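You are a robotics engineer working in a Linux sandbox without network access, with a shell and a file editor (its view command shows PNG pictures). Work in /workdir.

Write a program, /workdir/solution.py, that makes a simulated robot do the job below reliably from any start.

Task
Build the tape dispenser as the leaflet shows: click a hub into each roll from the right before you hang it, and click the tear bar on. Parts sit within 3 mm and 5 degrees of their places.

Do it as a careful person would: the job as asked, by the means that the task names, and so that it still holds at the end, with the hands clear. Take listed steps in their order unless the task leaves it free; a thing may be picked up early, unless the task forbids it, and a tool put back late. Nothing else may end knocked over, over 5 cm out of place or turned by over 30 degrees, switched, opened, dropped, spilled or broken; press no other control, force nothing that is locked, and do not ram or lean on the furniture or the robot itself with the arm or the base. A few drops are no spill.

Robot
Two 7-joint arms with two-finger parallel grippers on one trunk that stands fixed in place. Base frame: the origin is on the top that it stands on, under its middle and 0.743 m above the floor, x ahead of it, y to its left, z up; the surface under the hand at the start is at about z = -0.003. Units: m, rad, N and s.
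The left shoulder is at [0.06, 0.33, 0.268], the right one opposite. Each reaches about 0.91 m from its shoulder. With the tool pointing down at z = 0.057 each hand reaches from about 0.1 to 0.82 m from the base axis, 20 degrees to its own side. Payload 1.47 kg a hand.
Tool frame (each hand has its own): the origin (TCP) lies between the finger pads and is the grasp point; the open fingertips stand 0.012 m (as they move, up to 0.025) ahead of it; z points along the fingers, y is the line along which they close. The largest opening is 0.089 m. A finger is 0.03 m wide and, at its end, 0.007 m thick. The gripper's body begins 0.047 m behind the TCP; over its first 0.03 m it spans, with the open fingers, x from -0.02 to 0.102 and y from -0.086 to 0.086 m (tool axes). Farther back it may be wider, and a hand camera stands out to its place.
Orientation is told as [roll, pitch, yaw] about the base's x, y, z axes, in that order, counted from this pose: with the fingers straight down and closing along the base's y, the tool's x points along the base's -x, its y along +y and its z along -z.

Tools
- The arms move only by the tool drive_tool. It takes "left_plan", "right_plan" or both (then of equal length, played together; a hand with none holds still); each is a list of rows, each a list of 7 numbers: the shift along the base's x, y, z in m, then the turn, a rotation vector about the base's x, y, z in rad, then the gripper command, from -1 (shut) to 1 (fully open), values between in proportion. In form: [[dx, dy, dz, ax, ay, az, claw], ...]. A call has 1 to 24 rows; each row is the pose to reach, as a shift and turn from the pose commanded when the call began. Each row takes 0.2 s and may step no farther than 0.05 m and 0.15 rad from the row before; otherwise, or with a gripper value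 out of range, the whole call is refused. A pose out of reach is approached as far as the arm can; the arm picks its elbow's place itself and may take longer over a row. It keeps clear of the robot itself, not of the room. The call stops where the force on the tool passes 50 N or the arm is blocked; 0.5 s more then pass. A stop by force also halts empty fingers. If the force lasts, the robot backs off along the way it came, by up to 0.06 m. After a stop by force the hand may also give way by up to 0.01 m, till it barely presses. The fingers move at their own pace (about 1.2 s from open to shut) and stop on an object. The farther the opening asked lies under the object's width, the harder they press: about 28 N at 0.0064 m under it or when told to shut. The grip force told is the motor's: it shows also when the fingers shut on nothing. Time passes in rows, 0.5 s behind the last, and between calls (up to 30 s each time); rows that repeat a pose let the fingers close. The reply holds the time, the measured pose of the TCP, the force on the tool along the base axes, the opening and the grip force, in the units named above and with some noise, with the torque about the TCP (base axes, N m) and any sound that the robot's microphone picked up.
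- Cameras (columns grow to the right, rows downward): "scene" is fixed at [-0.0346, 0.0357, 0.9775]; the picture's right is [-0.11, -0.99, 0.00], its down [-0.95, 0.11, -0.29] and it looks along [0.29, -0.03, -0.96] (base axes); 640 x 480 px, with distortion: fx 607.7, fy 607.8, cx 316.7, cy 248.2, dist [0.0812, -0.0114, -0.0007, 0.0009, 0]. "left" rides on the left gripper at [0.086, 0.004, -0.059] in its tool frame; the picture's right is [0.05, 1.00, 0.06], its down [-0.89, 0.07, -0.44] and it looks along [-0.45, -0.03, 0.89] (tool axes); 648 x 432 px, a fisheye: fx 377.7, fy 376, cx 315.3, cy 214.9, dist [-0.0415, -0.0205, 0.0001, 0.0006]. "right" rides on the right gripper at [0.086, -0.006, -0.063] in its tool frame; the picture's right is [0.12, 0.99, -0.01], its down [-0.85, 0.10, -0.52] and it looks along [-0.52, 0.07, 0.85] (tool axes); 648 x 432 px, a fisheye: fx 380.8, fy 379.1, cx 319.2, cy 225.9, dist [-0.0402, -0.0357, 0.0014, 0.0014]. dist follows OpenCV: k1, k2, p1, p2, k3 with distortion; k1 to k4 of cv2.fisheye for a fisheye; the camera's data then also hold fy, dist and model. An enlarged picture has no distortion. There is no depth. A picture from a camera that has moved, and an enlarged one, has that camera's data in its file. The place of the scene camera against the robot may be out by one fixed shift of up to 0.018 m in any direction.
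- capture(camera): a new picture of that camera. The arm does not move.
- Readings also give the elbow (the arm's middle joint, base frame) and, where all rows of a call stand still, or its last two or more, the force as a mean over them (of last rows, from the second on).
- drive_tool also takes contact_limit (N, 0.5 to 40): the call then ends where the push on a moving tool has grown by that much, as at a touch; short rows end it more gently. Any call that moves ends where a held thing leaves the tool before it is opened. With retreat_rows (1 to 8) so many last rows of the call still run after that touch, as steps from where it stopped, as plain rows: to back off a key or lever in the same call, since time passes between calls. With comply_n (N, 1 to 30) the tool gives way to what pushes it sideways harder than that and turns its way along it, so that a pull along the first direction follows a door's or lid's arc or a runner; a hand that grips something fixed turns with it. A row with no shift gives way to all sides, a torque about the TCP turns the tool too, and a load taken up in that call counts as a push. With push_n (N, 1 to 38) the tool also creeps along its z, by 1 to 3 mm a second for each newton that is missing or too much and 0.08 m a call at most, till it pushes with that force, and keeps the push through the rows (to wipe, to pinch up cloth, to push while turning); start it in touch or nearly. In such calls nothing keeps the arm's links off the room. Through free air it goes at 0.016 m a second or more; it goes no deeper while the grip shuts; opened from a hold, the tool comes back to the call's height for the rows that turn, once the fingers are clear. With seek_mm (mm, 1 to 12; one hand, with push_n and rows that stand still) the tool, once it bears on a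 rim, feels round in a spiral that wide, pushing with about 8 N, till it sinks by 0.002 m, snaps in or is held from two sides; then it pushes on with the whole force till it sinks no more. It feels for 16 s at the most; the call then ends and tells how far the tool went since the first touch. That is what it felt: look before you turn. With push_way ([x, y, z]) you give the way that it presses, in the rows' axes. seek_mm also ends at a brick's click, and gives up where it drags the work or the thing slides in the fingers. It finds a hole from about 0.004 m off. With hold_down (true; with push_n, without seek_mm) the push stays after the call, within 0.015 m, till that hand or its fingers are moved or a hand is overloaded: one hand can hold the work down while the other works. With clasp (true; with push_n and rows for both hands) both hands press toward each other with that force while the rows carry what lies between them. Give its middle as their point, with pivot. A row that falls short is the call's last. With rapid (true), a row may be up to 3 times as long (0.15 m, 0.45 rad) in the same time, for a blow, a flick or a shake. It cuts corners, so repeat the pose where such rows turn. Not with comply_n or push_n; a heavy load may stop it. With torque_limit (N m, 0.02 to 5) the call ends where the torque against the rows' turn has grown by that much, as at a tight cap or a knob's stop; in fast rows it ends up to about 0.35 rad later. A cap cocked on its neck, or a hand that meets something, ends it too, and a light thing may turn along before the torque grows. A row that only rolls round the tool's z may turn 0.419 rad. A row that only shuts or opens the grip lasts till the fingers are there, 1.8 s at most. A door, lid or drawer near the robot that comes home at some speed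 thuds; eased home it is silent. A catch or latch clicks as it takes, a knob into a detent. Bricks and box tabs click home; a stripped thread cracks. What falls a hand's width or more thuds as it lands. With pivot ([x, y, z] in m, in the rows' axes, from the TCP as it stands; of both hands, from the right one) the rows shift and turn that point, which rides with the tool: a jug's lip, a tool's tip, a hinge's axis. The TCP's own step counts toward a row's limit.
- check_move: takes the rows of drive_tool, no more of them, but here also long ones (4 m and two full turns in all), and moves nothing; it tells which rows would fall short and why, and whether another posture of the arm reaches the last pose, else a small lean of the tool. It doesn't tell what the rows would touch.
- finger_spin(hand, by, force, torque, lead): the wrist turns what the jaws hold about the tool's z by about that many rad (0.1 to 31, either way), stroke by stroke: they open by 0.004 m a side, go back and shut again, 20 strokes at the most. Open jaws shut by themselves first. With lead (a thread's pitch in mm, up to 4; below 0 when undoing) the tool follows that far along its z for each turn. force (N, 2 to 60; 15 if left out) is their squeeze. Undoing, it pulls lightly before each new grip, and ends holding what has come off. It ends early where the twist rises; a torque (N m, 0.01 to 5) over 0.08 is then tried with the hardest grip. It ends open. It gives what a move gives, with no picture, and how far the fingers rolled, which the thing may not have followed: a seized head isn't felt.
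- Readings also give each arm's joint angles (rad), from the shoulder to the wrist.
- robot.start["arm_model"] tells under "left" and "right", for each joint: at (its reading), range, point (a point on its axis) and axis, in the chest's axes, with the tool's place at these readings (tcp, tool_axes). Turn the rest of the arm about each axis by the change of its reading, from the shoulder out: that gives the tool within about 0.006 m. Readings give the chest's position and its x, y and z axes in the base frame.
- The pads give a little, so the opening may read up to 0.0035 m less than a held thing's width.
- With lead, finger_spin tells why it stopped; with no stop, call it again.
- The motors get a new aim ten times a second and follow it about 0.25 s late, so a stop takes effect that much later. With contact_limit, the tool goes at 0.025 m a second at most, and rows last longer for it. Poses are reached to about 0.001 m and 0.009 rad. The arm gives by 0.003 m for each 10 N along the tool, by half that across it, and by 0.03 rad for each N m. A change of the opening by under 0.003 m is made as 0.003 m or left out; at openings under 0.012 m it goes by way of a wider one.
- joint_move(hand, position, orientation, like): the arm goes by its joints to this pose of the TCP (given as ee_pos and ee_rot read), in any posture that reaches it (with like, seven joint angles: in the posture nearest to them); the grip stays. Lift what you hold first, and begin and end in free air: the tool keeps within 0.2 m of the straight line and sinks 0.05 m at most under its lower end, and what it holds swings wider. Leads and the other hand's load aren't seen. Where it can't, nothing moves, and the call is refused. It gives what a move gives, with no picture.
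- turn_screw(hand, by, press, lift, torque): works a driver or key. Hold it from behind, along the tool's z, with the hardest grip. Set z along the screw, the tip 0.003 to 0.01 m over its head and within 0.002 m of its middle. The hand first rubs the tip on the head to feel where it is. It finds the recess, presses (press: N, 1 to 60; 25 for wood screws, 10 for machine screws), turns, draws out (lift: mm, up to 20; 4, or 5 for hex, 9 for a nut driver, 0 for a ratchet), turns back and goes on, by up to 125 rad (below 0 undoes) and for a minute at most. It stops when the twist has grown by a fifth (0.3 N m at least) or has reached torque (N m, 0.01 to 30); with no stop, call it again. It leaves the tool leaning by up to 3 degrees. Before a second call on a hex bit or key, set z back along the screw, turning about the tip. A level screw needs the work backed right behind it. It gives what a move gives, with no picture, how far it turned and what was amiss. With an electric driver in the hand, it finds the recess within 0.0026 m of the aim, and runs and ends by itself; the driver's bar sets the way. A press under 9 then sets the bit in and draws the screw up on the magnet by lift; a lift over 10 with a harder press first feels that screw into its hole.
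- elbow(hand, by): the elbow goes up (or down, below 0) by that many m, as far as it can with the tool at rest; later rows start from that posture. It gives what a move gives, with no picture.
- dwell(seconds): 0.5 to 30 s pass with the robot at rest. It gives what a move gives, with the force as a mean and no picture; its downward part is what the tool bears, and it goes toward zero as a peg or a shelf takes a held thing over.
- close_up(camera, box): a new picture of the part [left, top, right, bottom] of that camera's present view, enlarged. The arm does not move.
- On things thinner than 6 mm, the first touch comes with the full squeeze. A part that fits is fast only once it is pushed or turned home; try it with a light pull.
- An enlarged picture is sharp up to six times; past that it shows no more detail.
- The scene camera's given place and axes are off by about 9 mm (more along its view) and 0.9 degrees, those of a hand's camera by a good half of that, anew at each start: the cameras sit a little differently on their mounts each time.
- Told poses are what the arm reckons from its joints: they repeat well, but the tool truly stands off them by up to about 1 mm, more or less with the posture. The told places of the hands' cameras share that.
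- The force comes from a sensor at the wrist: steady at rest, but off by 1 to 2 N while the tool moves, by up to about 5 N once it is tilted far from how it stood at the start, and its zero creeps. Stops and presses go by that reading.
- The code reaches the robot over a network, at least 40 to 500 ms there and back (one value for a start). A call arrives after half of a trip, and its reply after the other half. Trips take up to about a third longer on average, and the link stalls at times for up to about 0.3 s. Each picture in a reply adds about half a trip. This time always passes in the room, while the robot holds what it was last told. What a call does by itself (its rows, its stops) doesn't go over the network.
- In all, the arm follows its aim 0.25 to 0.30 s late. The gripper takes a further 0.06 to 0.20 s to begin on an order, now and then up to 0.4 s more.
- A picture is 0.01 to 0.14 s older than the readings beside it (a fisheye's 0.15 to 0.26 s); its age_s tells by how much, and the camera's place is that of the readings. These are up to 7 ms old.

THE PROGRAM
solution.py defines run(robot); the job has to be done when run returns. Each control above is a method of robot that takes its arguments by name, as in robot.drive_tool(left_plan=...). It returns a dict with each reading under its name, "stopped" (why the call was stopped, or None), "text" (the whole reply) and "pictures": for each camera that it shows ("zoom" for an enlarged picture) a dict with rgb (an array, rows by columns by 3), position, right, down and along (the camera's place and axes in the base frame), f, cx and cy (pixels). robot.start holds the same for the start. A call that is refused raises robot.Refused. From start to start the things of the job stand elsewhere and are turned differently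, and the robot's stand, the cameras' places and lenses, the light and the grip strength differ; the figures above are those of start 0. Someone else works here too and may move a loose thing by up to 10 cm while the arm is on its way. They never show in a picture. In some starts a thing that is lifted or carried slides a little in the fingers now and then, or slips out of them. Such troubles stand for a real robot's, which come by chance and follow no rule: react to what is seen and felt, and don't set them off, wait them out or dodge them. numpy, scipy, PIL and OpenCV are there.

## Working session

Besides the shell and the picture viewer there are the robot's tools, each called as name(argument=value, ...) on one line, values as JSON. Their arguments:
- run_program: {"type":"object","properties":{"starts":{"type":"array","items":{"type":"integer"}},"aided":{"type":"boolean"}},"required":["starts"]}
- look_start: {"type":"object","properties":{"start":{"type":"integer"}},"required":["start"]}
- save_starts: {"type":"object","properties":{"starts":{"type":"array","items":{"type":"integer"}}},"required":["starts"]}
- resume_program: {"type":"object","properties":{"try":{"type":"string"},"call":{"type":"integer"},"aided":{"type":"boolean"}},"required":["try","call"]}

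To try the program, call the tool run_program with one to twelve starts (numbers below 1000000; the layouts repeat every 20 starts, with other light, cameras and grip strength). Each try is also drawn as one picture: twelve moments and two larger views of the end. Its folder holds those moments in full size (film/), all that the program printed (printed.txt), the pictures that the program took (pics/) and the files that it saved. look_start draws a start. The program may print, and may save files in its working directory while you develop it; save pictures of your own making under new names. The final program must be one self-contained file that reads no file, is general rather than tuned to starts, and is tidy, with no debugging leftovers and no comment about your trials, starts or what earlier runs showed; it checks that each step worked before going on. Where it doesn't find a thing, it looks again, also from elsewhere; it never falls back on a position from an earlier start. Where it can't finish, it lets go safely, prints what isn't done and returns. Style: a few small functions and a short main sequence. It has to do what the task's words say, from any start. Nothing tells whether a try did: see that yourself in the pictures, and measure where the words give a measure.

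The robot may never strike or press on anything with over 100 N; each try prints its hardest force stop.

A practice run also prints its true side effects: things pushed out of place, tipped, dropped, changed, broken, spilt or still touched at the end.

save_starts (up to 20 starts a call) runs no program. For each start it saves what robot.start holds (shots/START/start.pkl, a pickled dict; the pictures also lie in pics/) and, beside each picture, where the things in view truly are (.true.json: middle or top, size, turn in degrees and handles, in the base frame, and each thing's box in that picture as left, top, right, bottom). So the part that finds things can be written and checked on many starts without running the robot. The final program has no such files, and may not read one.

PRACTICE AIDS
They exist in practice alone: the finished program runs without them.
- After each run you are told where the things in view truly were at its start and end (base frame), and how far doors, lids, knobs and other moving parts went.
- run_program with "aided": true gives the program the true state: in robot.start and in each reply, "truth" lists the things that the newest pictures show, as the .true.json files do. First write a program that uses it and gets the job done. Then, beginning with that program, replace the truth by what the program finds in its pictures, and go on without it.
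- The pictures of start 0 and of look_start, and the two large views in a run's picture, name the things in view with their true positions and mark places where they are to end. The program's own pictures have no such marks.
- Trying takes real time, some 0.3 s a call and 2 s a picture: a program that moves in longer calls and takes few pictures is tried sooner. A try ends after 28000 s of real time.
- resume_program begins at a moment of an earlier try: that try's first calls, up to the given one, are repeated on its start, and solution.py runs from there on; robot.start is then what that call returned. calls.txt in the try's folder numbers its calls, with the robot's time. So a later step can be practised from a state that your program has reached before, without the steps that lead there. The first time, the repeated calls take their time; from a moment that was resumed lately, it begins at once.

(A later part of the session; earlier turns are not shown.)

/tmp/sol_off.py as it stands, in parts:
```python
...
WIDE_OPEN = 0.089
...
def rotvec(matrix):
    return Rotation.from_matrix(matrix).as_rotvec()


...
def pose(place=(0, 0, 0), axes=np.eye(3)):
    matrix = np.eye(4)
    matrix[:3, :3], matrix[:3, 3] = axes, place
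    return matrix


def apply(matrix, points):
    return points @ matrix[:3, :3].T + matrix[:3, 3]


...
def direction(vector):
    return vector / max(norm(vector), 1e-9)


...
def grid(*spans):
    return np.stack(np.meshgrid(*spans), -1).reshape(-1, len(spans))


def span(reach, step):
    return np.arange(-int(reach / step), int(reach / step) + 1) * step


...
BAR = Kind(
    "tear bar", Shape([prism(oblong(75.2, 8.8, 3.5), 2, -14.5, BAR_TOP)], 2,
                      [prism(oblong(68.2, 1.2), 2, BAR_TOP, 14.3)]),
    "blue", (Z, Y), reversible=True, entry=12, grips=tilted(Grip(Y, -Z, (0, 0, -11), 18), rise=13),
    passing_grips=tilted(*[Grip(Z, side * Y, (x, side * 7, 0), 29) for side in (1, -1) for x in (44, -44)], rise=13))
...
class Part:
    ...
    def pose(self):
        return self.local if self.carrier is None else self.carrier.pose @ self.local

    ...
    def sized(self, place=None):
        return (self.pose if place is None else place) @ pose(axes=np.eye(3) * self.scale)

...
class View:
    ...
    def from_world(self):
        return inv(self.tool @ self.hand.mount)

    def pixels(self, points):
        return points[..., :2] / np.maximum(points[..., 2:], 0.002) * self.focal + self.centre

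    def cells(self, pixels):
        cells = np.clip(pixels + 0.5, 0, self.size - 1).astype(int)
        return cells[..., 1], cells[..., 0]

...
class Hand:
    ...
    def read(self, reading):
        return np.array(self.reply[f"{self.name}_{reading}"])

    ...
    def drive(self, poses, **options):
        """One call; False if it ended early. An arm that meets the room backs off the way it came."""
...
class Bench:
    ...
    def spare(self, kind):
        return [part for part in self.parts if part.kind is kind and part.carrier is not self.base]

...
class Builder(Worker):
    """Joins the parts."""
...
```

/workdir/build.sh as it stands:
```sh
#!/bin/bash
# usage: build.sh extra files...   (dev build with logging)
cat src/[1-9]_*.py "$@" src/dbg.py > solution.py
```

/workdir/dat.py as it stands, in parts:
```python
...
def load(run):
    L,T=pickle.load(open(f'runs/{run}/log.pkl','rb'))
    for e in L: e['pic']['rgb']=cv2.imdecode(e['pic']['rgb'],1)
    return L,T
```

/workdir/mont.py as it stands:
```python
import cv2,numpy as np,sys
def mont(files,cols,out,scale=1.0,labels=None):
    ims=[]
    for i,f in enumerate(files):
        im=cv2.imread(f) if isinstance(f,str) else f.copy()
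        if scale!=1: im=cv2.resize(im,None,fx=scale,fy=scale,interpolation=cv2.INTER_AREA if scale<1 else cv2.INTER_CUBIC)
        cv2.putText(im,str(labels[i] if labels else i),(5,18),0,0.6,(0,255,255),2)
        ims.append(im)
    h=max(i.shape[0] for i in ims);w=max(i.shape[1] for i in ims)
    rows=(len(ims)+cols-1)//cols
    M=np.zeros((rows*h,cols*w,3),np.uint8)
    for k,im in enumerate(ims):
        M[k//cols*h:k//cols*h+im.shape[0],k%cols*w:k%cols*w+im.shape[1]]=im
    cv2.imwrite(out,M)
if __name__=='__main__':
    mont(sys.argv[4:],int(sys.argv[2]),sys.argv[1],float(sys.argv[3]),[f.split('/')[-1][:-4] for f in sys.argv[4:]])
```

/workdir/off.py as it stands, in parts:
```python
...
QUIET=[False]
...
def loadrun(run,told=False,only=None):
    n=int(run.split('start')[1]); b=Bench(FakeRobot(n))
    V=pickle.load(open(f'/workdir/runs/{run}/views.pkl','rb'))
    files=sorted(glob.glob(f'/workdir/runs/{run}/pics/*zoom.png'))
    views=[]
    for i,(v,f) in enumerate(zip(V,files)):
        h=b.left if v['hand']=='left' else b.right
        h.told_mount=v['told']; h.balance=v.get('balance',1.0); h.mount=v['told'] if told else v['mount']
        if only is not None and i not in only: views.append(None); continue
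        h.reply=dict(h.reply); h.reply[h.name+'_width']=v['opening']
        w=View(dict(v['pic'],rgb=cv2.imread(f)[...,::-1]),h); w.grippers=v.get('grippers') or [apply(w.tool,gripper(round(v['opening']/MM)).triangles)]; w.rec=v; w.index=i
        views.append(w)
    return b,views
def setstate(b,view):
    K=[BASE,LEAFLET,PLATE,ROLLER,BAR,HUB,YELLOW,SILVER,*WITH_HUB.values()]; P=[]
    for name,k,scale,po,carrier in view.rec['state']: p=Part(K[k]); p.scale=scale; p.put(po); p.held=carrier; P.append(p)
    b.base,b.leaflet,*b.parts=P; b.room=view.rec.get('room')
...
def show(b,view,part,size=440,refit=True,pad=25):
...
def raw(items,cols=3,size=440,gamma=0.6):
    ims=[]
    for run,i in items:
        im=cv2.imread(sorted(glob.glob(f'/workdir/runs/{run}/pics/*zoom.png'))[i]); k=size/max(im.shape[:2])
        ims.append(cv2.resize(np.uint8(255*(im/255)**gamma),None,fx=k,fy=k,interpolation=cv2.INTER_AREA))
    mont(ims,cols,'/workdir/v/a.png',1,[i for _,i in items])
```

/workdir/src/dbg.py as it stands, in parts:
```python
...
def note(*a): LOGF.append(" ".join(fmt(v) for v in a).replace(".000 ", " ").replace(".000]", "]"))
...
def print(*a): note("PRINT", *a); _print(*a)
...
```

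View /workdir/v/a.png

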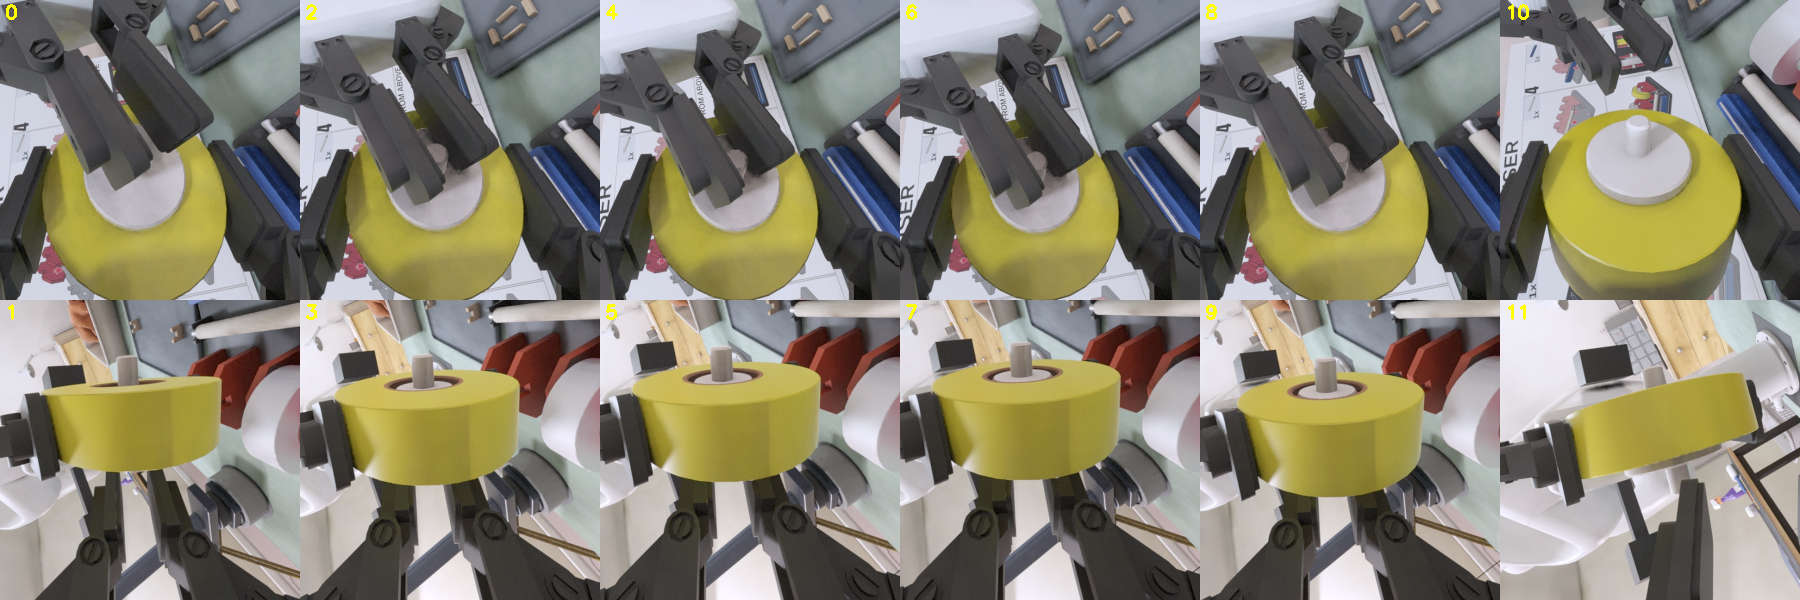

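```bash
cd /workdir && cat > src/t_press.py <<'E'
def run(robot):
    b = Builder(robot); h = b.right; b.left.claw = -1.0; h.claw = 2 * 0.016 / WIDE_OPEN - 1
    out = -direction(np.array([325.4 - 315, -105 + 108.4, 205.2 - 208.6])); loc = out @ b.left.pose[:3, :3]
    first = inv(b.left.pose) @ h.pose
    for k in range(34):
        if not h.drive([pose(-out * 0.003) @ h.aim] * 2): break
        rel = inv(b.left.pose) @ h.pose; d = -(rel - first)[:3, 3] @ loc * 1000
        note("P", round(h.read("ft_force") @ out), round(d, 1), np.degrees(norm(rotvec(rel[:3, :3] @ first[:3, :3].T))).round(), str(h.reply.get("heard") or ""))
        if d > 26 or h.read("ft_force") @ out > 45: break
E
python3 resume.py 024_start22 351 0 src/t_press.py
```

```text
(no output)
```

resume_program(try="024_start22", call=351)

```text
start 22: the program ran to its end; ended at 771 s after 22 calls; force stops 0; side effects: td roll yellow is still touched; td hub1 is still touched; picture: runs/029_start22/film.png
truly, at the start (base frame, m): tape dispenser base middle [0.31, -0.039, 0.024], turned 101.0 degrees; side plate middle [0.4, 0.265, 0.043], turned 89.0 degrees; side plate middle [0.399, 0.215, 0.043], turned 89.0 degrees; side plate middle [0.402, 0.184, 0.043], turned 100.0 degrees; side plate middle [0.403, 0.133, 0.043], turned 74.0 degrees; guide roller middle [0.308, 0.192, 0.022], turned -1.0 degrees; silver reflective tape roll middle [0.361, -0.255, 0.046], turned 174.0 degrees; yellow reflective tape roll middle [0.245, -0.243, 0.046], turned 174.0 degrees; tear bar middle [0.257, 0.159, 0.015], turned 82.0 degrees; tape hub middle [0.348, -0.36, 0.033], turned 174.0 degrees; tape hub middle [0.233, -0.347, 0.033], turned 174.0 degrees; dispenser parts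 tray middle [0.333, 0.191, 0.013], turned -91.0 degrees; tape dispenser leaflet middle [0.56, -0.086, 0.132], turned -93.0 degrees; reflective tape tray middle [0.296, -0.304, 0.018], turned -96.0 degrees; small orange t-shirt middle [0.502, 0.502, 0.035], its own corners (two of the hem, then the upper outer ends) [[0.472, 0.496, 0.005], [0.498, 0.485, 0.005], [0.56, 0.413, 0.004], [0.497, 0.603, 0.005]], the middle of its top edge [0.547, 0.528, 0.005], 20% lying open
truly, at the end (base frame, m): tape dispenser base middle [0.308, -0.038, 0.024], turned 102.0 degrees; side plate middle [0.284, -0.108, 0.044], turned 102.0 degrees; side plate middle [0.257, 0.017, 0.044], turned 102.0 degrees; side plate middle [0.266, -0.024, 0.044], turned 102.0 degrees; side plate middle [0.275, -0.067, 0.044], turned -78.0 degrees; guide roller middle [0.34, -0.031, 0.04], turned -168.0 degrees; silver reflective tape roll middle [0.28, -0.091, 0.068], turned -168.0 degrees; yellow reflective tape roll middle [0.385, -0.069, 0.178], turned -88.0 degrees; tear bar middle [0.38, -0.022, 0.032], turned -78.0 degrees; tape hub middle [0.28, -0.088, 0.068], turned -168.0 degrees; tape hub middle [0.382, -0.07, 0.179], turned 102.0 degrees; tape dispenser leaflet middle [0.56, -0.086, 0.132], turned -93.0 degrees; reflective tape tray middle [0.296, -0.303, 0.018], turned -96.0 degrees; dispenser parts tray middle [0.333, 0.191, 0.013], turned -91.0 degrees
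real 38 cpu 1
```

```bash
cd /workdir && r=$(ls runs | tail -1); grep -E "^P " runs/$r/log.txt | cut -c2-100 | tr '\n' '|'; python3 -c "
from off import *
raw([('024_start21',i) for i in (86,87,91,94,95,97)],3,440)"
```

```text
 0 1.9 0 | 0 5.9 0 | 0 8.3 0 | 1 11.4 0 | 4 11.8 0 | 7 12 0 | 10 12.3 0 | 12 12.5 0 | 15 13 0 | 17 13.5 0 snap| 21 13.5 0 | 24 13.5 1 | 27 13.7 1 | 30 13.8 1 | 33 13.8 1 | 36 13.7 1 | 39 13.9 1 | 42 14.9 1 | 32 17.4 1 | 33 28.9 1 |
```

View /workdir/v/a.png

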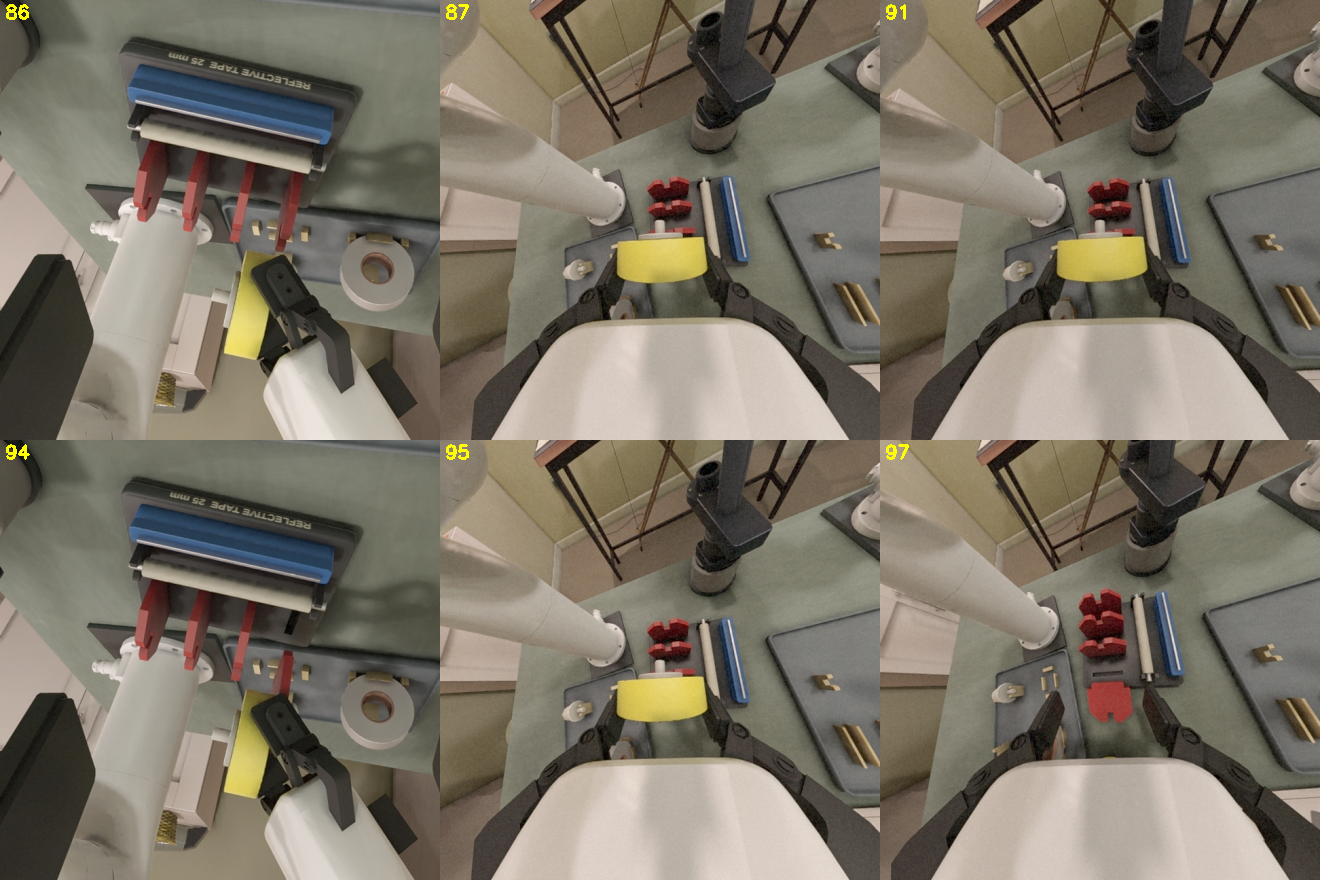

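```bash
cd /workdir && cat > lg.sh <<'E'
#!/bin/bash
# lg.sh run pattern before after [nth]
n=$(grep -n -E "$2" runs/$1/log.txt | sed -n "${5:-1}p" | cut -d: -f1); sed -n "$((n>$3?n-$3:1)),$((n+$4))p" runs/$1/log.txt | sed -E "$([ -z "$Q" ] && echo 's/ q \[[^]]*\]//')" | cut -c1-${W:-150}
E
chmod +x lg.sh; ./lg.sh 024_start23 "plate is not where" 9 22 | grep -v "#"; grep "found side" runs/024_start23/log.txt; echo; ./lg.sh 024_start24 "plate is not where" 9 1| grep -v "#"; grep -E "found (side|tear)" runs/024_start24/log.txt; echo;  ./lg.sh 024_start26 "PRINT" 12 40 | grep -v fits
```

```text
chose 0.149 left [0.457 0.174 0.035] [0.013 -0.012 0] -1.91
  view 32 left
confirm side plate [0.531] [222] [-1.04 3.64 4.1 -24.6 22.1 0.43]
  view 33 left
confirm side plate [0.488 0.422] [221 228] [-1.83 -1.7 -2.94 24.8 28.8 -13.3]
PRINT Setback: the side plate is not where it was.
chose 0.831 left [0.44 0.22 0.292] [0.049 -0.029 0] -1.56
  view 34 left
chose 0.874 left [0.34 0.22 0.292] [0.057 -0.212 0] -1.48
  view 35 left
confirm guide roller [0.637 0.633] [196 191] [0.137 1.5 2.37 29.1 29.3 2.6]
fits side plate [0.892 0.635 0.515 0.438 0.425 0.408 0.247 0]
found side plate [0.454 0.17 0.032] [0.009 0.019 0.935]
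chose 0.189 left [0.454 0.17 0.038] [0.016 0.017 -0] 1.24
  view 36 left
confirm side plate [0.906] [222] [-0.998 1.1 2.09 -11.7 -16.5 1.41]
  view 37 left
confirm side plate [0.903 0.79] [222 223] [-0.033 -0.066 0.189 -0.942 -0.57 0.324]
found side plate [0.481 0.282 0.031] [0.01 -0 0.936]
found side plate [0.5 0.305 0.033] [0.009 -0.003 0.936]
found side plate [0.47 0.216 0.032] [0.024 -0.001 0.935]
found side plate [0.457 0.174 0.029] [0.015 -0.007 0.935]
found side plate [0.454 0.17 0.032] [0.009 0.019 0.935]

  view 24 left
confirm side plate [0.533] [221] [-1.98 3.42 2.5 -36.7 2.86 -2.35]
  view 25 left
confirm side plate [0.528 0.462] [221 223] [-0.408 -0.273 0.553 0.388 0.868 0.325]
PRINT Setback: the side plate is not where it was.
found side plate [0.318 0.441 0.032] [0.011 -0.003 0.944]
found side plate [0.359 0.292 0.032] [0.02 -0.003 0.944]
found side plate [0.352 0.34 0.03] [0.013 -0.001 0.944]
found side plate [0.349 0.404 0.03] [0.025 -0.006 0.943]
found tear bar [0.216 0.348 0.013] [-0.002 -0.041 0.943]
found side plate [0.348 0.398 0.033] [0.01 -0.002 0.944]
found side plate [0.358 0.287 0.033] [0.021 0.007 0.944]
found tear bar [0.221 0.348 0.018] [-0.006 -0.329 0.885]

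  view 57 left
confirm hub [0.879 0.848] [278 255] [-0.261 0.55 -0.129 42.5 -35.9 14]
  #218 l 422.6 [357.1 -225 74] [0 0 1.69] F [-0.5, -0.2, 0.3] w 50 
  #219 l 423.9 [357.7 -226 73.7] [0 0.002 1.69] F [-0.6, -0.1, 0.1] w 50 
  #220 l 425.2 [357.6 -225.1 73.6] [0 0.001 1.68] F [-0.5, -0.4, 0.3] w 50 
  #221 l 427.8 [357.9 -225.1 42.5] [0 0.004 1.69] F [-0.5, -0.2, 0.3] w 50 {'contact_limit': 6}
  #222 l 429.7 [357.7 -225.1 42.7] [0 0.004 1.69] F [-0.8, -0.1, 0.8] w 40.4 
  #223 l 431.2 [358.2 -225.5 67.5] [0 0.004 1.69] F [-0.6, -0.5, -0.3] w 40.4 
chose 0.413 right [0.342 -0.107 0.046] [0 0 -0] -1.45
  #224 r 433.1 [239.7 -429.9 379.2] [-0.077 -0.488 1.55] F [0.2, -1.1, -0.6] w 84 
chose 1.17 left [0.34 0.29 0.379] [-0.477 -0.078 0] 2.49
  #225 l 435.7 [356.7 -176.5 189] [0.004 0.051 1.77] F [-0.7, -0.3, 0.2] w 0  heard: thud stopped in row 5 (left hand): the held thing left the tool; 
PRINT Setback: the left hand did not arrive: stopped in row 5 (left hand): the held thing left the tool; the commanded pose is now the measured one.
  #226 l 437 [356.7 -176.6 188.8] [0.004 0.051 1.77] F [-0.9, -0.3, 0.2] w 0 
  #227 l 439.5 [356.8 -176.5 188.6] [0.004 0.051 1.77] F [-0.9, -0.1, 0.1] w 88.8 
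chose 0.83 right [0.34 -0.22 0.299] [0.001 -0.029 0] 1.56
chose 1.16 left [0.29 0.29 0.379] [-0.485 -0.171 0] 2.46
  #228 l 444.7 [299.6 227 353.6] [0.211 0.405 2.41] F [-0.8, -0.3, 0.4] w 88.8 
  #229 elbow left [-0.142 0.413 0.47]
  #230 elbow left [-0.151 0.352 0.477]
  #231 l 448.8 [290.2 290 378.5] [0.288 0.435 2.53] F [-0.8, 0.0, 0.4] w 88.8 
  #232 elbow left [-0.151 0.317 0.478]
  #233 elbow left [-0.127 0.245 0.483]
  #234 r 454.1 [339.8 -219.1 299.2] [-0.03 -0.003 1.56] F [0.7, -0.2, -0.2] w 84 
  #235 elbow right [-0.073 -0.354 0.533]
  view 58 right
chose 0.834 right [0.34 -0.08 0.299] [-0.302 -0.03 0] 1.56
  #237 r 458.7 [339.8 -79.3 299.5] [-0.035 0.3 1.55] F [0.8, 0.2, -0.2] w 84 
  view 59 right
confirm yellow roll [0.847 0.575] [320 309] [0.174 0.434 -0.684 15.7 -51.7 1.1]
confirm silver roll [0.688 0.519] [314 308] [0.768 0.17 -0.275 0.352 1.3 -4.77]
confirm hub [0.777 0.752] [294 270] [-0.286 0.08 -2.97 7.25 -16.2 5.95]
found hub [0.376 -0.199 0.018] [0.262 0.017 0.89]
found silver roll [0.343 -0.105 0.039] [0.002 0.011 0.928]
chose 0.964 left [0.391 -0.198 0.037] [0.015 -0.286 0] -3.09
  #239 l 466.9 [290.2 289.6 378.7] [0.29 0.435 2.52] F [-1.1, 0.1, 0.2] w 50 
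chose 3.74 right [0.19 -0.43 0.379] [0.479 -0.152 0] 1.51
  #240 r 471.2 [189 -429.7 378.8] [-0.134 -0.491 1.54] F [1.3, -0.9, -0.2] w 84 
  #241 elbow right [-0.053 -0.194 0.508]
  #242 r 474 [189.6 -429.5 379] [-0.132 -0.489 1.54] F [0.7, -0.8, -0.5] w 84 
  #243 l 477.5 [357.5 -105.7 219.8] [0.082 0.263 3] F [-0.7, 0.2, 0.7] w 50 
  #244 elbow left [0.045 0.243 0.552]
  #245 l 481.4 [382.5 -258.6 159.3] [0.002 0.283 -3.09] F [-0.7, 0.0, 0.8] w 50 
  #246 elbow left [0.143 0.121 0.463]
  view 60 left
confirm hub [0.923] [274] [-0.013 -0.649 2.41 32.9 -12.1 13.8]
  #248 l 485.3 [378.8 -199.5 77.6] [0 0.3 -3.08] F [-0.7, 0.2, 0.7] w 50 
  view 61 left
confirm hub [0.926 0.951] [272 255] [-0.315 -0.1 0.009 69.9 2.94 21.1]
  #250 l 486.9 [380.5 -199.6 69.9] [-0.002 0.3 -3.08] F [-0.8, 0.0, 0.9] w 50 
  #251 l 488.2 [381.5 -198.6 70.1] [-0.002 0.3 -3.09] F [-1.0, 0.0, 0.6] w 50 
```

```bash
cd /workdir && grep -n -E "tear bar|view 2[4-9]" runs/024_start24/log.txt | cut -c1-150 | head -20; echo; grep -n -E "tear bar" runs/024_start49/log.txt | cut -c1-150; ./lg.sh 024_start49 "STEP tear" 0 70 | grep view | tr '\n' ' '; cat src/2_vision.py
```

```text
44:fits tear bar [0.665 0.523 0.505 0.471 0.478 0.487 0.456 0.443]
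45:found tear bar [0.216 0.348 0.013] [-0.002 -0.041 0.943]
183:  view 24 left
186:  view 25 left
193:  view 26 left
197:  view 27 left
199:confirm tear bar [0.458 0.299] [331 331] [-0.161 -1.1 -1.09 8.44 56.5 -3.48]
205:fits tear bar [0.326 0.401 0.37 0.243 0.314 0.347 0.306 0.242]
206:fits tear bar [0.467 0.407 0.372 0.338 0.299 0.438 0.312 0.261]
210:  view 28 left
213:  view 29 left
367:STEP tear bar
376:fits tear bar [0.407 0.408 0.487 0.337 0.349 0.321 0.303 0.314]
377:fits tear bar [0.368 0.63 0.426 0.319 0.4 0.271 0.298 0.358]
378:found tear bar [0.221 0.348 0.018] [-0.006 -0.329 0.885]
387:PRINT Not done: tear bar, hub of the silver roll, silver roll, hub of the yellow roll, yellow roll
396:END tear bar [220.8 348.5 17.9] [-0.262 0.965 -0.007] 0.944

38:fits tear bar [0.555 0.318 0.429 0.362 0.264 0.369 0.297 0.311]
334:STEP tear bar
346:fits tear bar [0.559 0.464 0.376 0.454 0.473 0.354 0.337 0.268]
347:fits tear bar [0.575 0.324 0.526 0.384 0.376 0.388 0.371 0.285]
359:fits tear bar [0.534 0.428 0.349 0.377 0.356 0.258 0.298 0.207]
360:fits tear bar [0.555 0.405 0.395 0.418 0.408 0.487 0.276 0.244]
372:fits tear bar [0.418 0.247 0.293 0.515 0.481 0.508 0.279 0.428]
373:fits tear bar [0.384 0.404 0.34 0.4 0.341 0.294 0.213 0.319]
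390:fits tear bar []
391:fits tear bar []
404:fits tear bar []
405:fits tear bar []
414:fits tear bar []
415:fits tear bar []
428:fits tear bar [0.389 0.353 0.259 0.139 0.379 0.173 0.388 0.236]
429:fits tear bar [0.26 0.274 0.251 0.281 0.392 0.223 0.243 0.186]
439:fits tear bar [0.349 0.454 0.449 0.447 0.362 0.511 0.416 0.358]
440:fits tear bar [0.513 0.361 0.363 0.293 0.383 0.441 0.327 0.27]
453:fits tear bar []
454:fits tear bar []
455:PRINT Setback: no tear bar is to be found.
467:fits tear bar [0.53 0.384 0.368 0.371 0.276 0.38 0.345 0.442]
468:fits tear bar [0.575 0.404 0.468 0.45 0.465 0.381 0.371 0.377]
481:fits tear bar [0.722 0.351 0.398 0.427 0.27 0.169 0.377 0.388]
482:found tear bar [0.338 0.315 0.012] [-0.007 -0.068 0.958]
490:confirm tear bar [0.779] [313] [0.459 0.086 1.28 47.1 41.9 2.27]
493:confirm tear bar [0.702 0.824] [311 307] [-0.199 -1.34 2.71 -2.39 7.85 1.3]
508:fits tear bar [0.927]
509:fits tear bar [0.931 0.581 0.669 0.627]
510:hold tear bar 0.927 0.931 [-0.471 0.838 1.84] [-0.011 0.004 -0.004] [1.59 0.838 22.2]
518:fits tear bar [0.871]
519:fits tear bar [0.871 0.688 0.546 0.358]
520:hold tear bar 0.871 0.871 [0.321 0.593 -2.46] [-0.026 -0.001 -0.017] [1.2 1.22 21.7]
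529:SHORT tear bar [-0.191 -0.144 11.3]
531:SOUGHT tear bar [0.1 -1.47 0.977]
546:INSPECT tear bar 0.947 0.775 [-0.139 0.497 -0.451] 1.49
850:END tear bar [156.8 170.5 25.3] [0.854 0.52 -0.002] 0.961
  view 50 left   view 51 left   view 52 left   view 53 left   view 54 left   view 55 left   view 56 right   view 57 right   view 58 right   view 59 right # ---------------------------------------------------------------- seeing

def colour_mask(image, colour):
    hue, saturation, value = cv2.split(cv2.cvtColor(image, cv2.COLOR_RGB2HSV))
    usual = np.median(value)
    if colour == "red":
        return ((hue > 325) | (hue < 22)) & (saturation > 0.42) & (value > 12)
    if colour == "blue":
        return (hue > 195) & (hue < 250) & (saturation > 0.35) & (value > 25)
    if colour == "yellow":
        return (hue > 42) & (hue < 85) & (saturation > 0.4) & (value > 35)
    if colour == "black":
        return value < 0.45 * usual
    if colour == "dark":
        return (value < 1.5 * usual) & ((saturation < 0.4) | (value < 30))
    return (saturation < 0.4) & (value > usual * (1.0 if colour == "pale" else 0.6))


class View:
    """An enlarged picture of a hand camera, with the hand's state when it was taken."""

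    def __init__(self, picture, hand):
        self.image = cv2.GaussianBlur(np.float32(picture["rgb"]), (0, 0), 0.9)
        self.focal = picture["f"]
        self.centre = np.array([picture["cx"], picture["cy"]]) - 0.5
        self.size = np.array(self.image.shape[1::-1])
        self.hand = hand
        self.tool = camera_pose(picture) @ inv(hand.told_mount)
        self.grippers = [apply(each.pose, gripper(round(each.opening / MM)).triangles)
                         for each in (hand, hand.mate)]
        self.masks = {}

    @property
    def from_world(self):
        return inv(self.tool @ self.hand.mount)

    def pixels(self, points):
        return points[..., :2] / np.maximum(points[..., 2:], 0.002) * self.focal + self.centre

    def cells(self, pixels):
        cells = np.clip(pixels + 0.5, 0, self.size - 1).astype(int)
        return cells[..., 1], cells[..., 0]

    def mask(self, colour):
        if colour not in self.masks:
            self.masks[colour] = colour_mask(self.image * self.hand.balance, colour)
        return self.masks[colour]

    def blind(self):
        """Where the hand itself fills the picture, and the picture's border."""
        blind = np.pad(np.zeros(self.size[::-1] - 2, np.uint8), 1, constant_values=1)
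        for triangle in apply(self.from_world, np.vstack(self.grippers)):
            if triangle[:, 2].min() > 0.025:
                cv2.fillConvexPoly(blind, np.int32(self.pixels(triangle)), 1)
        return blind > 0

    def borders(self, colour):
        """For 16 outward directions: how far each pixel is from an edge with the colour inside."""
        bright = np.sqrt(self.image * 255)
        du, dv = (cv2.Sobel(bright, cv2.CV_32F, *order) for order in ((1, 0), (0, 1)))
        rows, columns = np.nonzero(cv2.Canny(np.uint8(bright), 18, 36, L2gradient=True))
        du, dv = du[rows, columns], dv[rows, columns]
        angle = np.arctan2(2 * (du * dv).sum(1), (du * du - dv * dv).sum(1)) / 2
        maps = []
        for way in np.arange(16) * pi / 8:
            inside = self.cells(np.c_[columns - 2.5 * np.cos(way), rows - 2.5 * np.sin(way)])
            chosen = (abs(np.sin(angle - way)) < 0.35) & self.mask(colour)[inside]
            blank = np.ones(self.image.shape[:2], np.uint8)
            blank[rows[chosen], columns[chosen]] = 0
            maps.append(np.minimum(cv2.distanceTransform(blank, cv2.DIST_L2, 3), 1000))
        return np.array(maps)

    def edges_near(self, pixels, normals, reach):
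        """Offset along each normal to the likeliest edge, and how clear that edge is."""
        steps = np.arange(-int(reach) - 2, int(reach) + 3)
        lines = pixels[:, None] + steps[:, None] * normals[:, None]
        sideways = (normals[:, ::-1] * (1, -1))[:, None]
        profile = sum(cv2.remap(self.image, np.float32(lines + side * sideways), None, cv2.INTER_LINEAR,
                                borderMode=cv2.BORDER_REPLICATE) for side in (-2, 0, 2)) / 3
        slope = norm(profile[:, 2:] - profile[:, :-2], axis=2)
        before, here, after = slope[:, :-2], slope[:, 1:-1], slope[:, 2:]
        contrast = here ** 2 / (profile[:, 2:-2].mean(2) + 10)
        clarity = ((here >= before) & (here > after) & (contrast > 0.1)) * contrast / (contrast + 1)
        best = np.arange(len(pixels)), (clarity * np.exp(-(steps[2:-2] / reach) ** 2)).argmax(1)
        fraction = 0.5 * (before - after)[best] / np.minimum((before - 2 * here + after)[best], -1e-6)
        return steps[2:-2][best[1]] + np.clip(fraction, -1, 1), clarity[best]


def camera_pose(picture):
    axes = np.c_[picture["right"], picture["down"], picture["along"]]
    return pose(picture["position"], turn(rotvec(axes)))


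def hidden(points, triangles):
    """Which points lie behind one of the triangles, all in the camera's frame."""
    facing = inv(triangles[np.linalg.det(triangles) < -1e-13]).transpose(0, 2, 1)
    shares = (np.float32(facing).reshape(-1, 3) @ np.float32(points).T).reshape(len(facing), 3, -1)
    return ((shares.min(1) > 0) & (shares.sum(1) > 1.004)).any(0)


def outline(view, shape, to_camera, screens=None):
    """Which of a shape's edge points face the camera, their pixels and normals, and which of them
    lie on its rim. With screens (triangles), only those that the picture really shows."""
    eye = shape.points - inv(to_camera)[:3, 3]
    left, right = (np.einsum("ij,ij->i", normals, eye) < 0 for normals in (shape.left, shape.right))
    chosen = np.flatnonzero((left != right) | (left & shape.sharp))
    if screens is not None:
        points = apply(to_camera, shape.points[chosen])
        inside = (abs(view.pixels(points) - view.size / 2) < view.size / 2 - 5).all(1)
        chosen = chosen[inside & ~hidden(points, np.vstack([apply(to_camera, shape.triangles), screens]))]
    points = shape.points[chosen]
    pixels = view.pixels(apply(to_camera, points))
    ways = view.pixels(apply(to_camera, points + MM * shape.ways[chosen])) - pixels
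    normals = ways[:, ::-1] * (-1, 1) / (norm(ways, axis=1, keepdims=True) + 1e-12)
    return chosen, pixels, normals * np.where(left[chosen], 1, -1)[:, None], (left != right)[chosen]


class Guess:
    """A pose to be refined, and how far its shift, turn and size may be off."""

    def __init__(self, first, shift, angle, size=()):
        self.first = first
        self.spread = np.r_[np.ones(3) * shift, np.ones(3) * angle, size] + 1e-7
        self.change = np.zeros(len(self.spread))

    def pose(self, extra=0):
        change = self.change + extra
        return pose(self.first[:3, 3] + change[:3],
                    turn(change[3:6]) @ self.first[:3, :3] * (1 + change[6:].sum()))


@dataclass
class Sight:
    """A thing in one picture, with the guesses that lead from its frame to the camera's."""
    view: View
    kind: Kind
    camera: Guess
    place: Guess
    offset: np.ndarray    # where it sits on what is placed
    screens: np.ndarray   # triangles that may hide it

    def to_camera(self, extra=None):
        camera, place = (0, 0) if extra is None else (extra[:6], extra[6:])
        return self.camera.pose(camera) @ self.place.pose(place) @ self.offset

    def equations(self, reach):
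        """Linear equations for the changes of the guesses that lay the thing on the edges seen."""
        view, now, count = self.view, self.to_camera(), 6 + len(self.place.change)
        chosen, pixels, normals, _ = outline(view, self.kind.shape, now, self.screens)
        points = self.kind.shape.points[chosen]
        if not len(points):
            return np.zeros((0, count)), np.zeros(0), np.zeros(0), 1
        reach = np.clip(reach * view.focal / norm(now[:3, 3]), 2.5, 30)
        slopes = [((view.pixels(apply(self.to_camera(extra), points)) - pixels) * normals).sum(1) * 1e6
                  for extra in np.eye(count) * 1e-6]
        return np.array(slopes).T, *view.edges_near(pixels, normals, reach), reach / 4

    def support(self):
        """How many points of the thing's rim the picture bears out, and how many should show."""
        view, shape, to_camera = self.view, self.kind.shape, self.to_camera()
        chosen, pixels, normals, rim = outline(view, shape, to_camera, self.screens)
        chosen, pixels, normals = chosen[rim], pixels[rim], normals[rim]
        if not rim.any():
            return 0, 0
        tolerance = max(1.0, 0.8 * MM * view.focal / norm(to_camera[:3, 3]))
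        offsets, clarity = view.edges_near(pixels, normals, 2 + 1.5 * tolerance)
        coloured = view.mask(self.kind.colour)[view.cells(pixels - 2.5 * normals)] | shape.trim[chosen]
        hits = (abs(offsets) < tolerance) * (clarity > 0.15) * (0.3 + 0.7 * coloured)
        return worth(normals) @ hits * len(hits), len(hits)


def refine(sights, reach=4 * MM):
    """Changes the guesses so that the things lie on the pictures' edges; gives each sight's support."""
    guesses = list(dict.fromkeys(guess for sight in sights for guess in (sight.camera, sight.place)))
    stiffness = np.concatenate([guess.spread for guess in guesses]) ** -2
    ends = np.cumsum([len(guess.spread) for guess in guesses])
    slots = dict(zip(guesses, np.split(np.arange(ends[-1]), ends)))
    for share in (1, 0.7, 0.45, 0.3, 0.2, 0.15):
        equations = [sight.equations(reach * share) for sight in sights]
        step = np.zeros(len(stiffness))
        for _ in range(6):
            matrix = np.diag(stiffness)
            pull = -stiffness * np.concatenate([guess.change for guess in guesses])
            for sight, (slopes, offsets, clarity, tolerance) in zip(sights, equations):
                own = np.r_[slots[sight.camera], slots[sight.place]]
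                weighted = slopes.T * clarity / (1 + ((offsets - slopes @ step[own]) / tolerance) ** 2) ** 2
                matrix[np.ix_(own, own)] += weighted @ slopes
                pull[own] += weighted @ offsets
            step = np.linalg.solve(matrix, pull)
        for guess in guesses:
            guess.change += step[slots[guess]]
    return np.array([sight.support() for sight in sights])


def worth(normals):
    """Weights for points of a rim that give a long part's short ends their due."""
    weights = 1 / len(normals) + (normals @ inv(normals.T @ normals + 5 * np.eye(2)) * normals).sum(1)
    return weights / weights.sum()


def agreement(counts):
    borne_out, expected = np.reshape(counts, (-1, 2)).sum(0)
    return borne_out / (expected + 10)


def search(views, kind, turns, spots, step, count):
    """The best distinct poses of a thing, with their scores, among all turns at all spots."""
    maps = [np.where(view.blind(), np.float32(-1), view.borders(kind.colour)) for view in views]
    if np.ptp(spots[:, 0]) > 0.1:
        spots = spots[sum(votes(view, distances, spots) for view, distances in zip(views, maps)) > 0]
    tiles = np.floor(spots[:, :2] / 0.15) @ (1, 100)
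    found, best = [], []
    for axes, tile in product(turns, np.unique(tiles)):
        places = spots[tiles == tile]
        tally = np.zeros((2, len(places)))
        for view, distances in zip(views, maps):
            if len(places):
                tally += rim_hits(view, distances, kind.shape, axes, places, step)
                alive = tally[0] > 0.3 * tally[1] - 0.12
                places, tally = places[alive], tally[:, alive]
        scores = tally[0] / (tally[1] + 0.5)
        found += [(scores[k], places[k], axes) for k in np.argsort(-scores)[:30]]
    for score, place, axes in sorted(found, key=lambda item: -item[0]):
        if len(best) < count and not any(norm(place - other[:3, 3]) < 3 * step
                                         and norm(axes - other[:3, :3]) < 0.7 for _, other in best):
            best.append((score, pose(place, axes)))
    return best


def votes(view, distances, spots):
    """For a spot in view: 1 if an edge of the right colour is near, else -2."""
    points = apply(view.from_world, spots)
    away = distances.min(0)[view.cells(view.pixels(points))]
    return (away >= 0) * np.where(away < 0.028 * view.focal / abs(points[:, 2]), 1, -2)


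def rim_hits(view, distances, shape, axes, places, step):
    """For each place: the share of the shape's rim that lies on edges, and the share in view."""
    middle, from_world = places.mean(0), view.from_world
    to_camera = from_world @ pose(middle, axes)
    chosen, _, normals, rim = outline(view, shape, to_camera)
    some = np.flatnonzero(rim & ~shape.trim[chosen])
    some = some[np.searchsorted(np.cumsum(worth(normals[some])), np.linspace(0.01, 0.99, 48))]
    ways = np.rint(np.arctan2(normals[some, 1], normals[some, 0]) * 8 / pi).astype(int) % 16
    x, y, z = (np.float32(apply(to_camera, shape.points[chosen[some]])).T[:, :, None]
               + np.float32(from_world[:3, :3] @ (places - middle).T)[:, None])
    zoom = np.float32(view.focal) / np.maximum(z, 0.002)
    columns, rows = (np.clip(value * zoom + float(centre + 0.5), 0, int(size - 1)).astype(int)
                     for value, centre, size in zip((x, y), view.centre, view.size))
    away = distances[ways[:, None], rows, columns]
    hits = np.maximum(1 - away / np.maximum(4, 2 * step * zoom), 0)
    return np.array([(hits * (away >= 0)).mean(0), (away >= 0).mean(0)])


def calibrate(hand, views):
    """Finds the camera's colour cast and, from the open fingers, how it really sits on its hand."""
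    colours = np.vstack([view.image[::4, ::4].reshape(-1, 3) for view in views])
    white = colours[colours.min(1) > np.percentile(colours.min(1), 85)].mean(0)
    hand.balance = white.mean() / white
    merged = copy(views[0])
    merged.image = np.max([view.image for view in views], 0)
    merged.tool, merged.masks, merged.grippers = np.eye(4), {}, [np.zeros((0, 3, 3))]
    shifts = grid(*[span(0.018, 0.0015)] * 3)
    results = []
    for _, trial in search([merged], FINGERTIPS, [np.eye(3)], shifts, 0.0015, 4):
        camera, guess = Guess(inv(hand.mount), 0, 0), Guess(trial, 0.005, 0.01)
        screens = apply(camera.first @ trial, FINGER_ROOTS.triangles)
        for chosen, reach in (([merged], 4 * MM), (views, 1.5 * MM)):
            counts = refine([Sight(view, FINGERTIPS, camera, guess, pose(), screens) for view in chosen], reach)
        results.append((agreement(counts), guess.pose()))
    score, fingers = max(results, key=lambda result: result[0])
    note("calibrate", hand.name, [r[0] for r in results], fingers[:3, 3] * 1000, rotvec(fingers[:3, :3]) * 1000, hand.balance)
    if score < 0.7:
        raise Setback(f"the {hand.name} camera does not show its fingers")
    hand.mount = inv(fingers @ pose(axes=turn(Y * 0.003))) @ hand.mount
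```

```bash
cd /workdir && cat > t3.py <<'E'
from off import *
QUIET[0]=True
ims=[]
for run,idx,st in (('024_start24',[6,26,27],24),('024_start49',[6,50,52],None)):
    V=pickle.load(open(f'runs/{run}/views.pkl','rb'))
    if st is None: st=next(i for i,v in enumerate(V) if v['state'][6][3] is not None)+1
    b,views=loadrun(run,only=idx+[st]); setstate(b,views[st]); bar=b.spare(BAR)[0]
    for i in idx:
        ims.append(show(b,views[i],bar,440,True,15)); v=views[i]
        px=v.pixels(apply(v.from_world@bar.sized(),grid(span(.06,.01),[.005,-.005],[.009])))
        print(run,i,np.median(cv2.cvtColor(v.image*v.hand.balance,cv2.COLOR_RGB2HSV)[v.cells(px)],0),v.hand.balance, v.focal, v.size)
mont(ims,3,'v/a.png')
E
python3 t3.py
```

```text
024_start24 6 [226.282   0.688 121.796] [0.949 0.943 1.129] 221.1 [648 648]
024_start24 26 [226.55    0.484 167.76 ] [0.949 0.943 1.129] 221.1 [648 648]
024_start24 27 [227.27    0.467 170.1  ] [0.949 0.943 1.129] 221.1 [648 648]
024_start49 6 [224.7     0.522  92.809] [0.941 1.053 1.013] 235.6 [648 648]
024_start49 50 [224.746   0.53   97.704] [0.941 1.053 1.013] 235.6 [648 648]
024_start49 52 [224.516   0.622 133.957] [0.941 1.053 1.013] 235.6 [648 648]
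```

View /workdir/v/a.png

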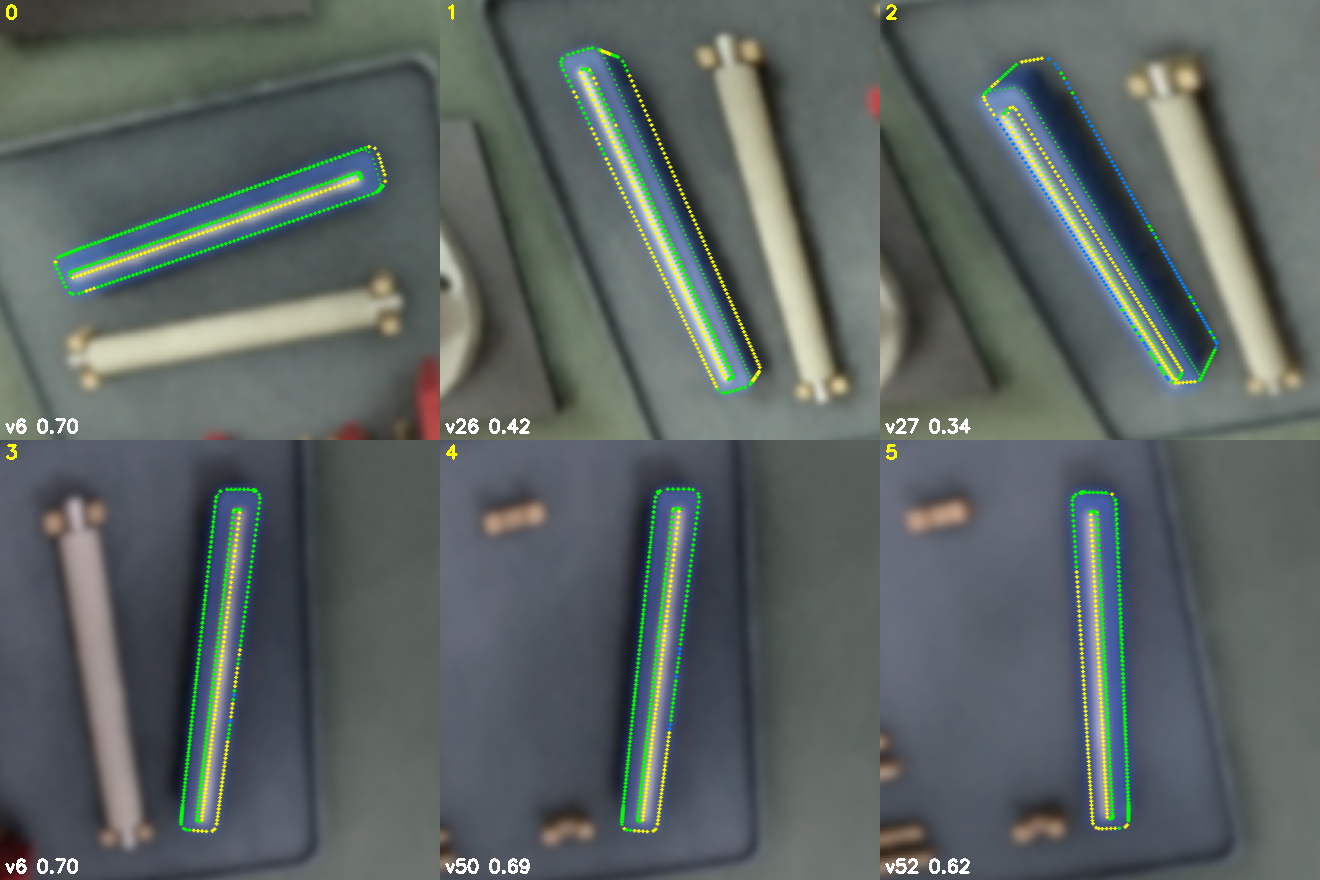

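```bash
cd /workdir && Q=1 W=330 ./lg.sh 024_start21 "PRINT" 6 0 1; echo; Q=1 W=330 ./lg.sh 024_start21 "PRINT" 3 0 2; echo; for k in 3 4 5; do Q=1 W=330 ./lg.sh 024_start21 "PRINT" 3 0 $k | head -2; done; Q=1 W=140 ./lg.sh 024_start21 "PRINT" 0 20 5 | grep -E "chose|contact"; sed -n 404,510p runs/024_start21/log.txt | grep chose
```

```text
chose 0.332 left [0.159 -0.163 0.071] [0.002 -0 0] -1.85
chose 2.76 right [0.39 -0.5 0.211] [0.556 0.426 -0] 1.08
  #104 r 203.6 [390.1 -500.6 210.5] [0.651 -0.274 0.995] F [0.0, 1.1, -1.3] w 88.8 q [-0.4, 0.2, -0.2, 1.8, 0.2, 1.8, 1.4] 
  #105 l 207 [177.7 -143.3 197.2] [0 0 -1.97] F [0.6, -0.4, -0.1] w 8.1 q [0.7, 0.1, 0.6, 2.0, -0.1, 1.0, 2.6] 
KEYS {'left hand out of reach, approached as far as the arm can': 'row 1 (row 1: the arm would meet the other arm; short by 0.007 m and 0.035 rad)'}
  #106 l 207.8 [164.2 -157.2 196.8] [-0.002 0.003 -1.88] F [0.6, 0.1, -0.3] w 8.1 q [0.7, 0.2, 0.7, 2.0, -0.1, 1.0, 2.7]  left hand out of reach, approached as far as the arm can: row 1 (row 1: the arm would meet the other arm; short by 0.007 m and 0.035 rad)
PRINT Setback: the left hand did not arrive: out of reach.

chose 2.9 right [0.39 -0.5 0.211] [0.556 0.426 -0] 1.08
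  #108 r 211 [389.9 -500.5 210.7] [0.651 -0.274 0.995] F [0.0, 1.1, -1.1] w 88.8 q [-0.4, 0.2, -0.2, 1.8, 0.2, 1.8, 1.4] 
  #109 l 212 [164.2 -157.3 197.3] [0 0.003 -1.88] F [0.7, 0.1, -0.3] w 8.1 q [0.7, 0.2, 0.7, 2.0, -0.1, 1.0, 2.7]  left hand out of reach, approached as far as the arm can: row 2 (row 2: the arm would meet the other arm; short by 0.008 m and 0.035 rad)
PRINT Setback: the left hand did not arrive: out of reach.

KEYS {'stopped in row 9 (right hand)': "the force on the tool changed by as much as was asked; the commanded pose now lies on the row's line, as far along as the tool got"}
  #265 r 486 [220.3 -296.3 57] [0.23 0.726 1.67] F [-0.2, 0.4, -0.1] w 88.4 q [0.5, -0.1, 0.3, 2.8, -0.4, 1.1, 2.6] {'contact_limit': 6} stopped in row 9 (right hand): the force on the tool changed by as much as was asked; the commanded pose now lies on the row's line, as far along as t
  #276 r 499.7 [224.3 -279.9 74.5] [0.236 0.734 1.67] F [-0.1, 0.2, -0.4] w 88.4 q [0.5, -0.2, 0.3, 2.8, -0.4, 1.2, 2.6] 
  #277 r 502.1 [221.1 -296.6 56.9] [0.23 0.73 1.66] F [0.0, 0.3, -0.5] w 88.4 q [0.4, -0.1, 0.3, 2.8, -0.4, 1.1, 2.6] {'contact_limit': 6} stopped in row 9 (right hand): the force on the tool changed by as much as was asked; the commanded pose now lies on the row's line, as far along as t
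KEYS {'stopped in row 10 (right hand)': "the force on the tool changed by as much as was asked; the commanded pose now lies on the row's line, as far along as the tool got"}
  #291 r 520.9 [216.7 -300.1 54] [0.003 0.74 1.51] F [-0.4, -0.5, 0.6] w 88.4 q [0.4, -0.2, 0.4, 2.9, -0.4, 1.0, 2.8] {'contact_limit': 6} stopped in row 10 (right hand): the force on the tool changed by as much as was asked; the commanded pose now lies on the row's line, as far along as 
chose 4.35 right [0.215 -0.315 0.042] [-0.491 0.19 0] 1.55
  #303 r 538.3 [215.1 -316.5 41.8] [0.195 0.491 1.6] F [0.2, -0.2, -0.3] w 88.4 q [0.3, -0.4, 0.2, 3.0, -0.3, 0.9, 2.4] {'contact_limit': 6}
chose 0.936 left [0.372 -0.063 0.27] [-1.01 0 0] 2.1
chose 1.11 right [0.24 -0.29 0.211] [0.335 0.104 -0] 1.61
chose 2.94 right [0.33 -0.425 0.037] [-0.004 0 0] 1.5
chose 1.15 left [0.34 0.08 0.371] [-0.326 0.093 0] -3.01
chose 1.34 right [0.324 -0.271 0.229] [1.18 0.153 -0] -0.142
chose 4.83 right [0.215 -0.315 0.038] [-0.748 0.189 0] 1.58
chose 1.67 left [0.24 0.15 0.211] [-0.879 0.113 0] 1.63
chose 5.05 right [0.216 -0.313 0.039] [-0.743 0.187 0] 1.58
chose 5.27 right [0.216 -0.313 0.039] [-0.747 0.046 0] 1.51
```

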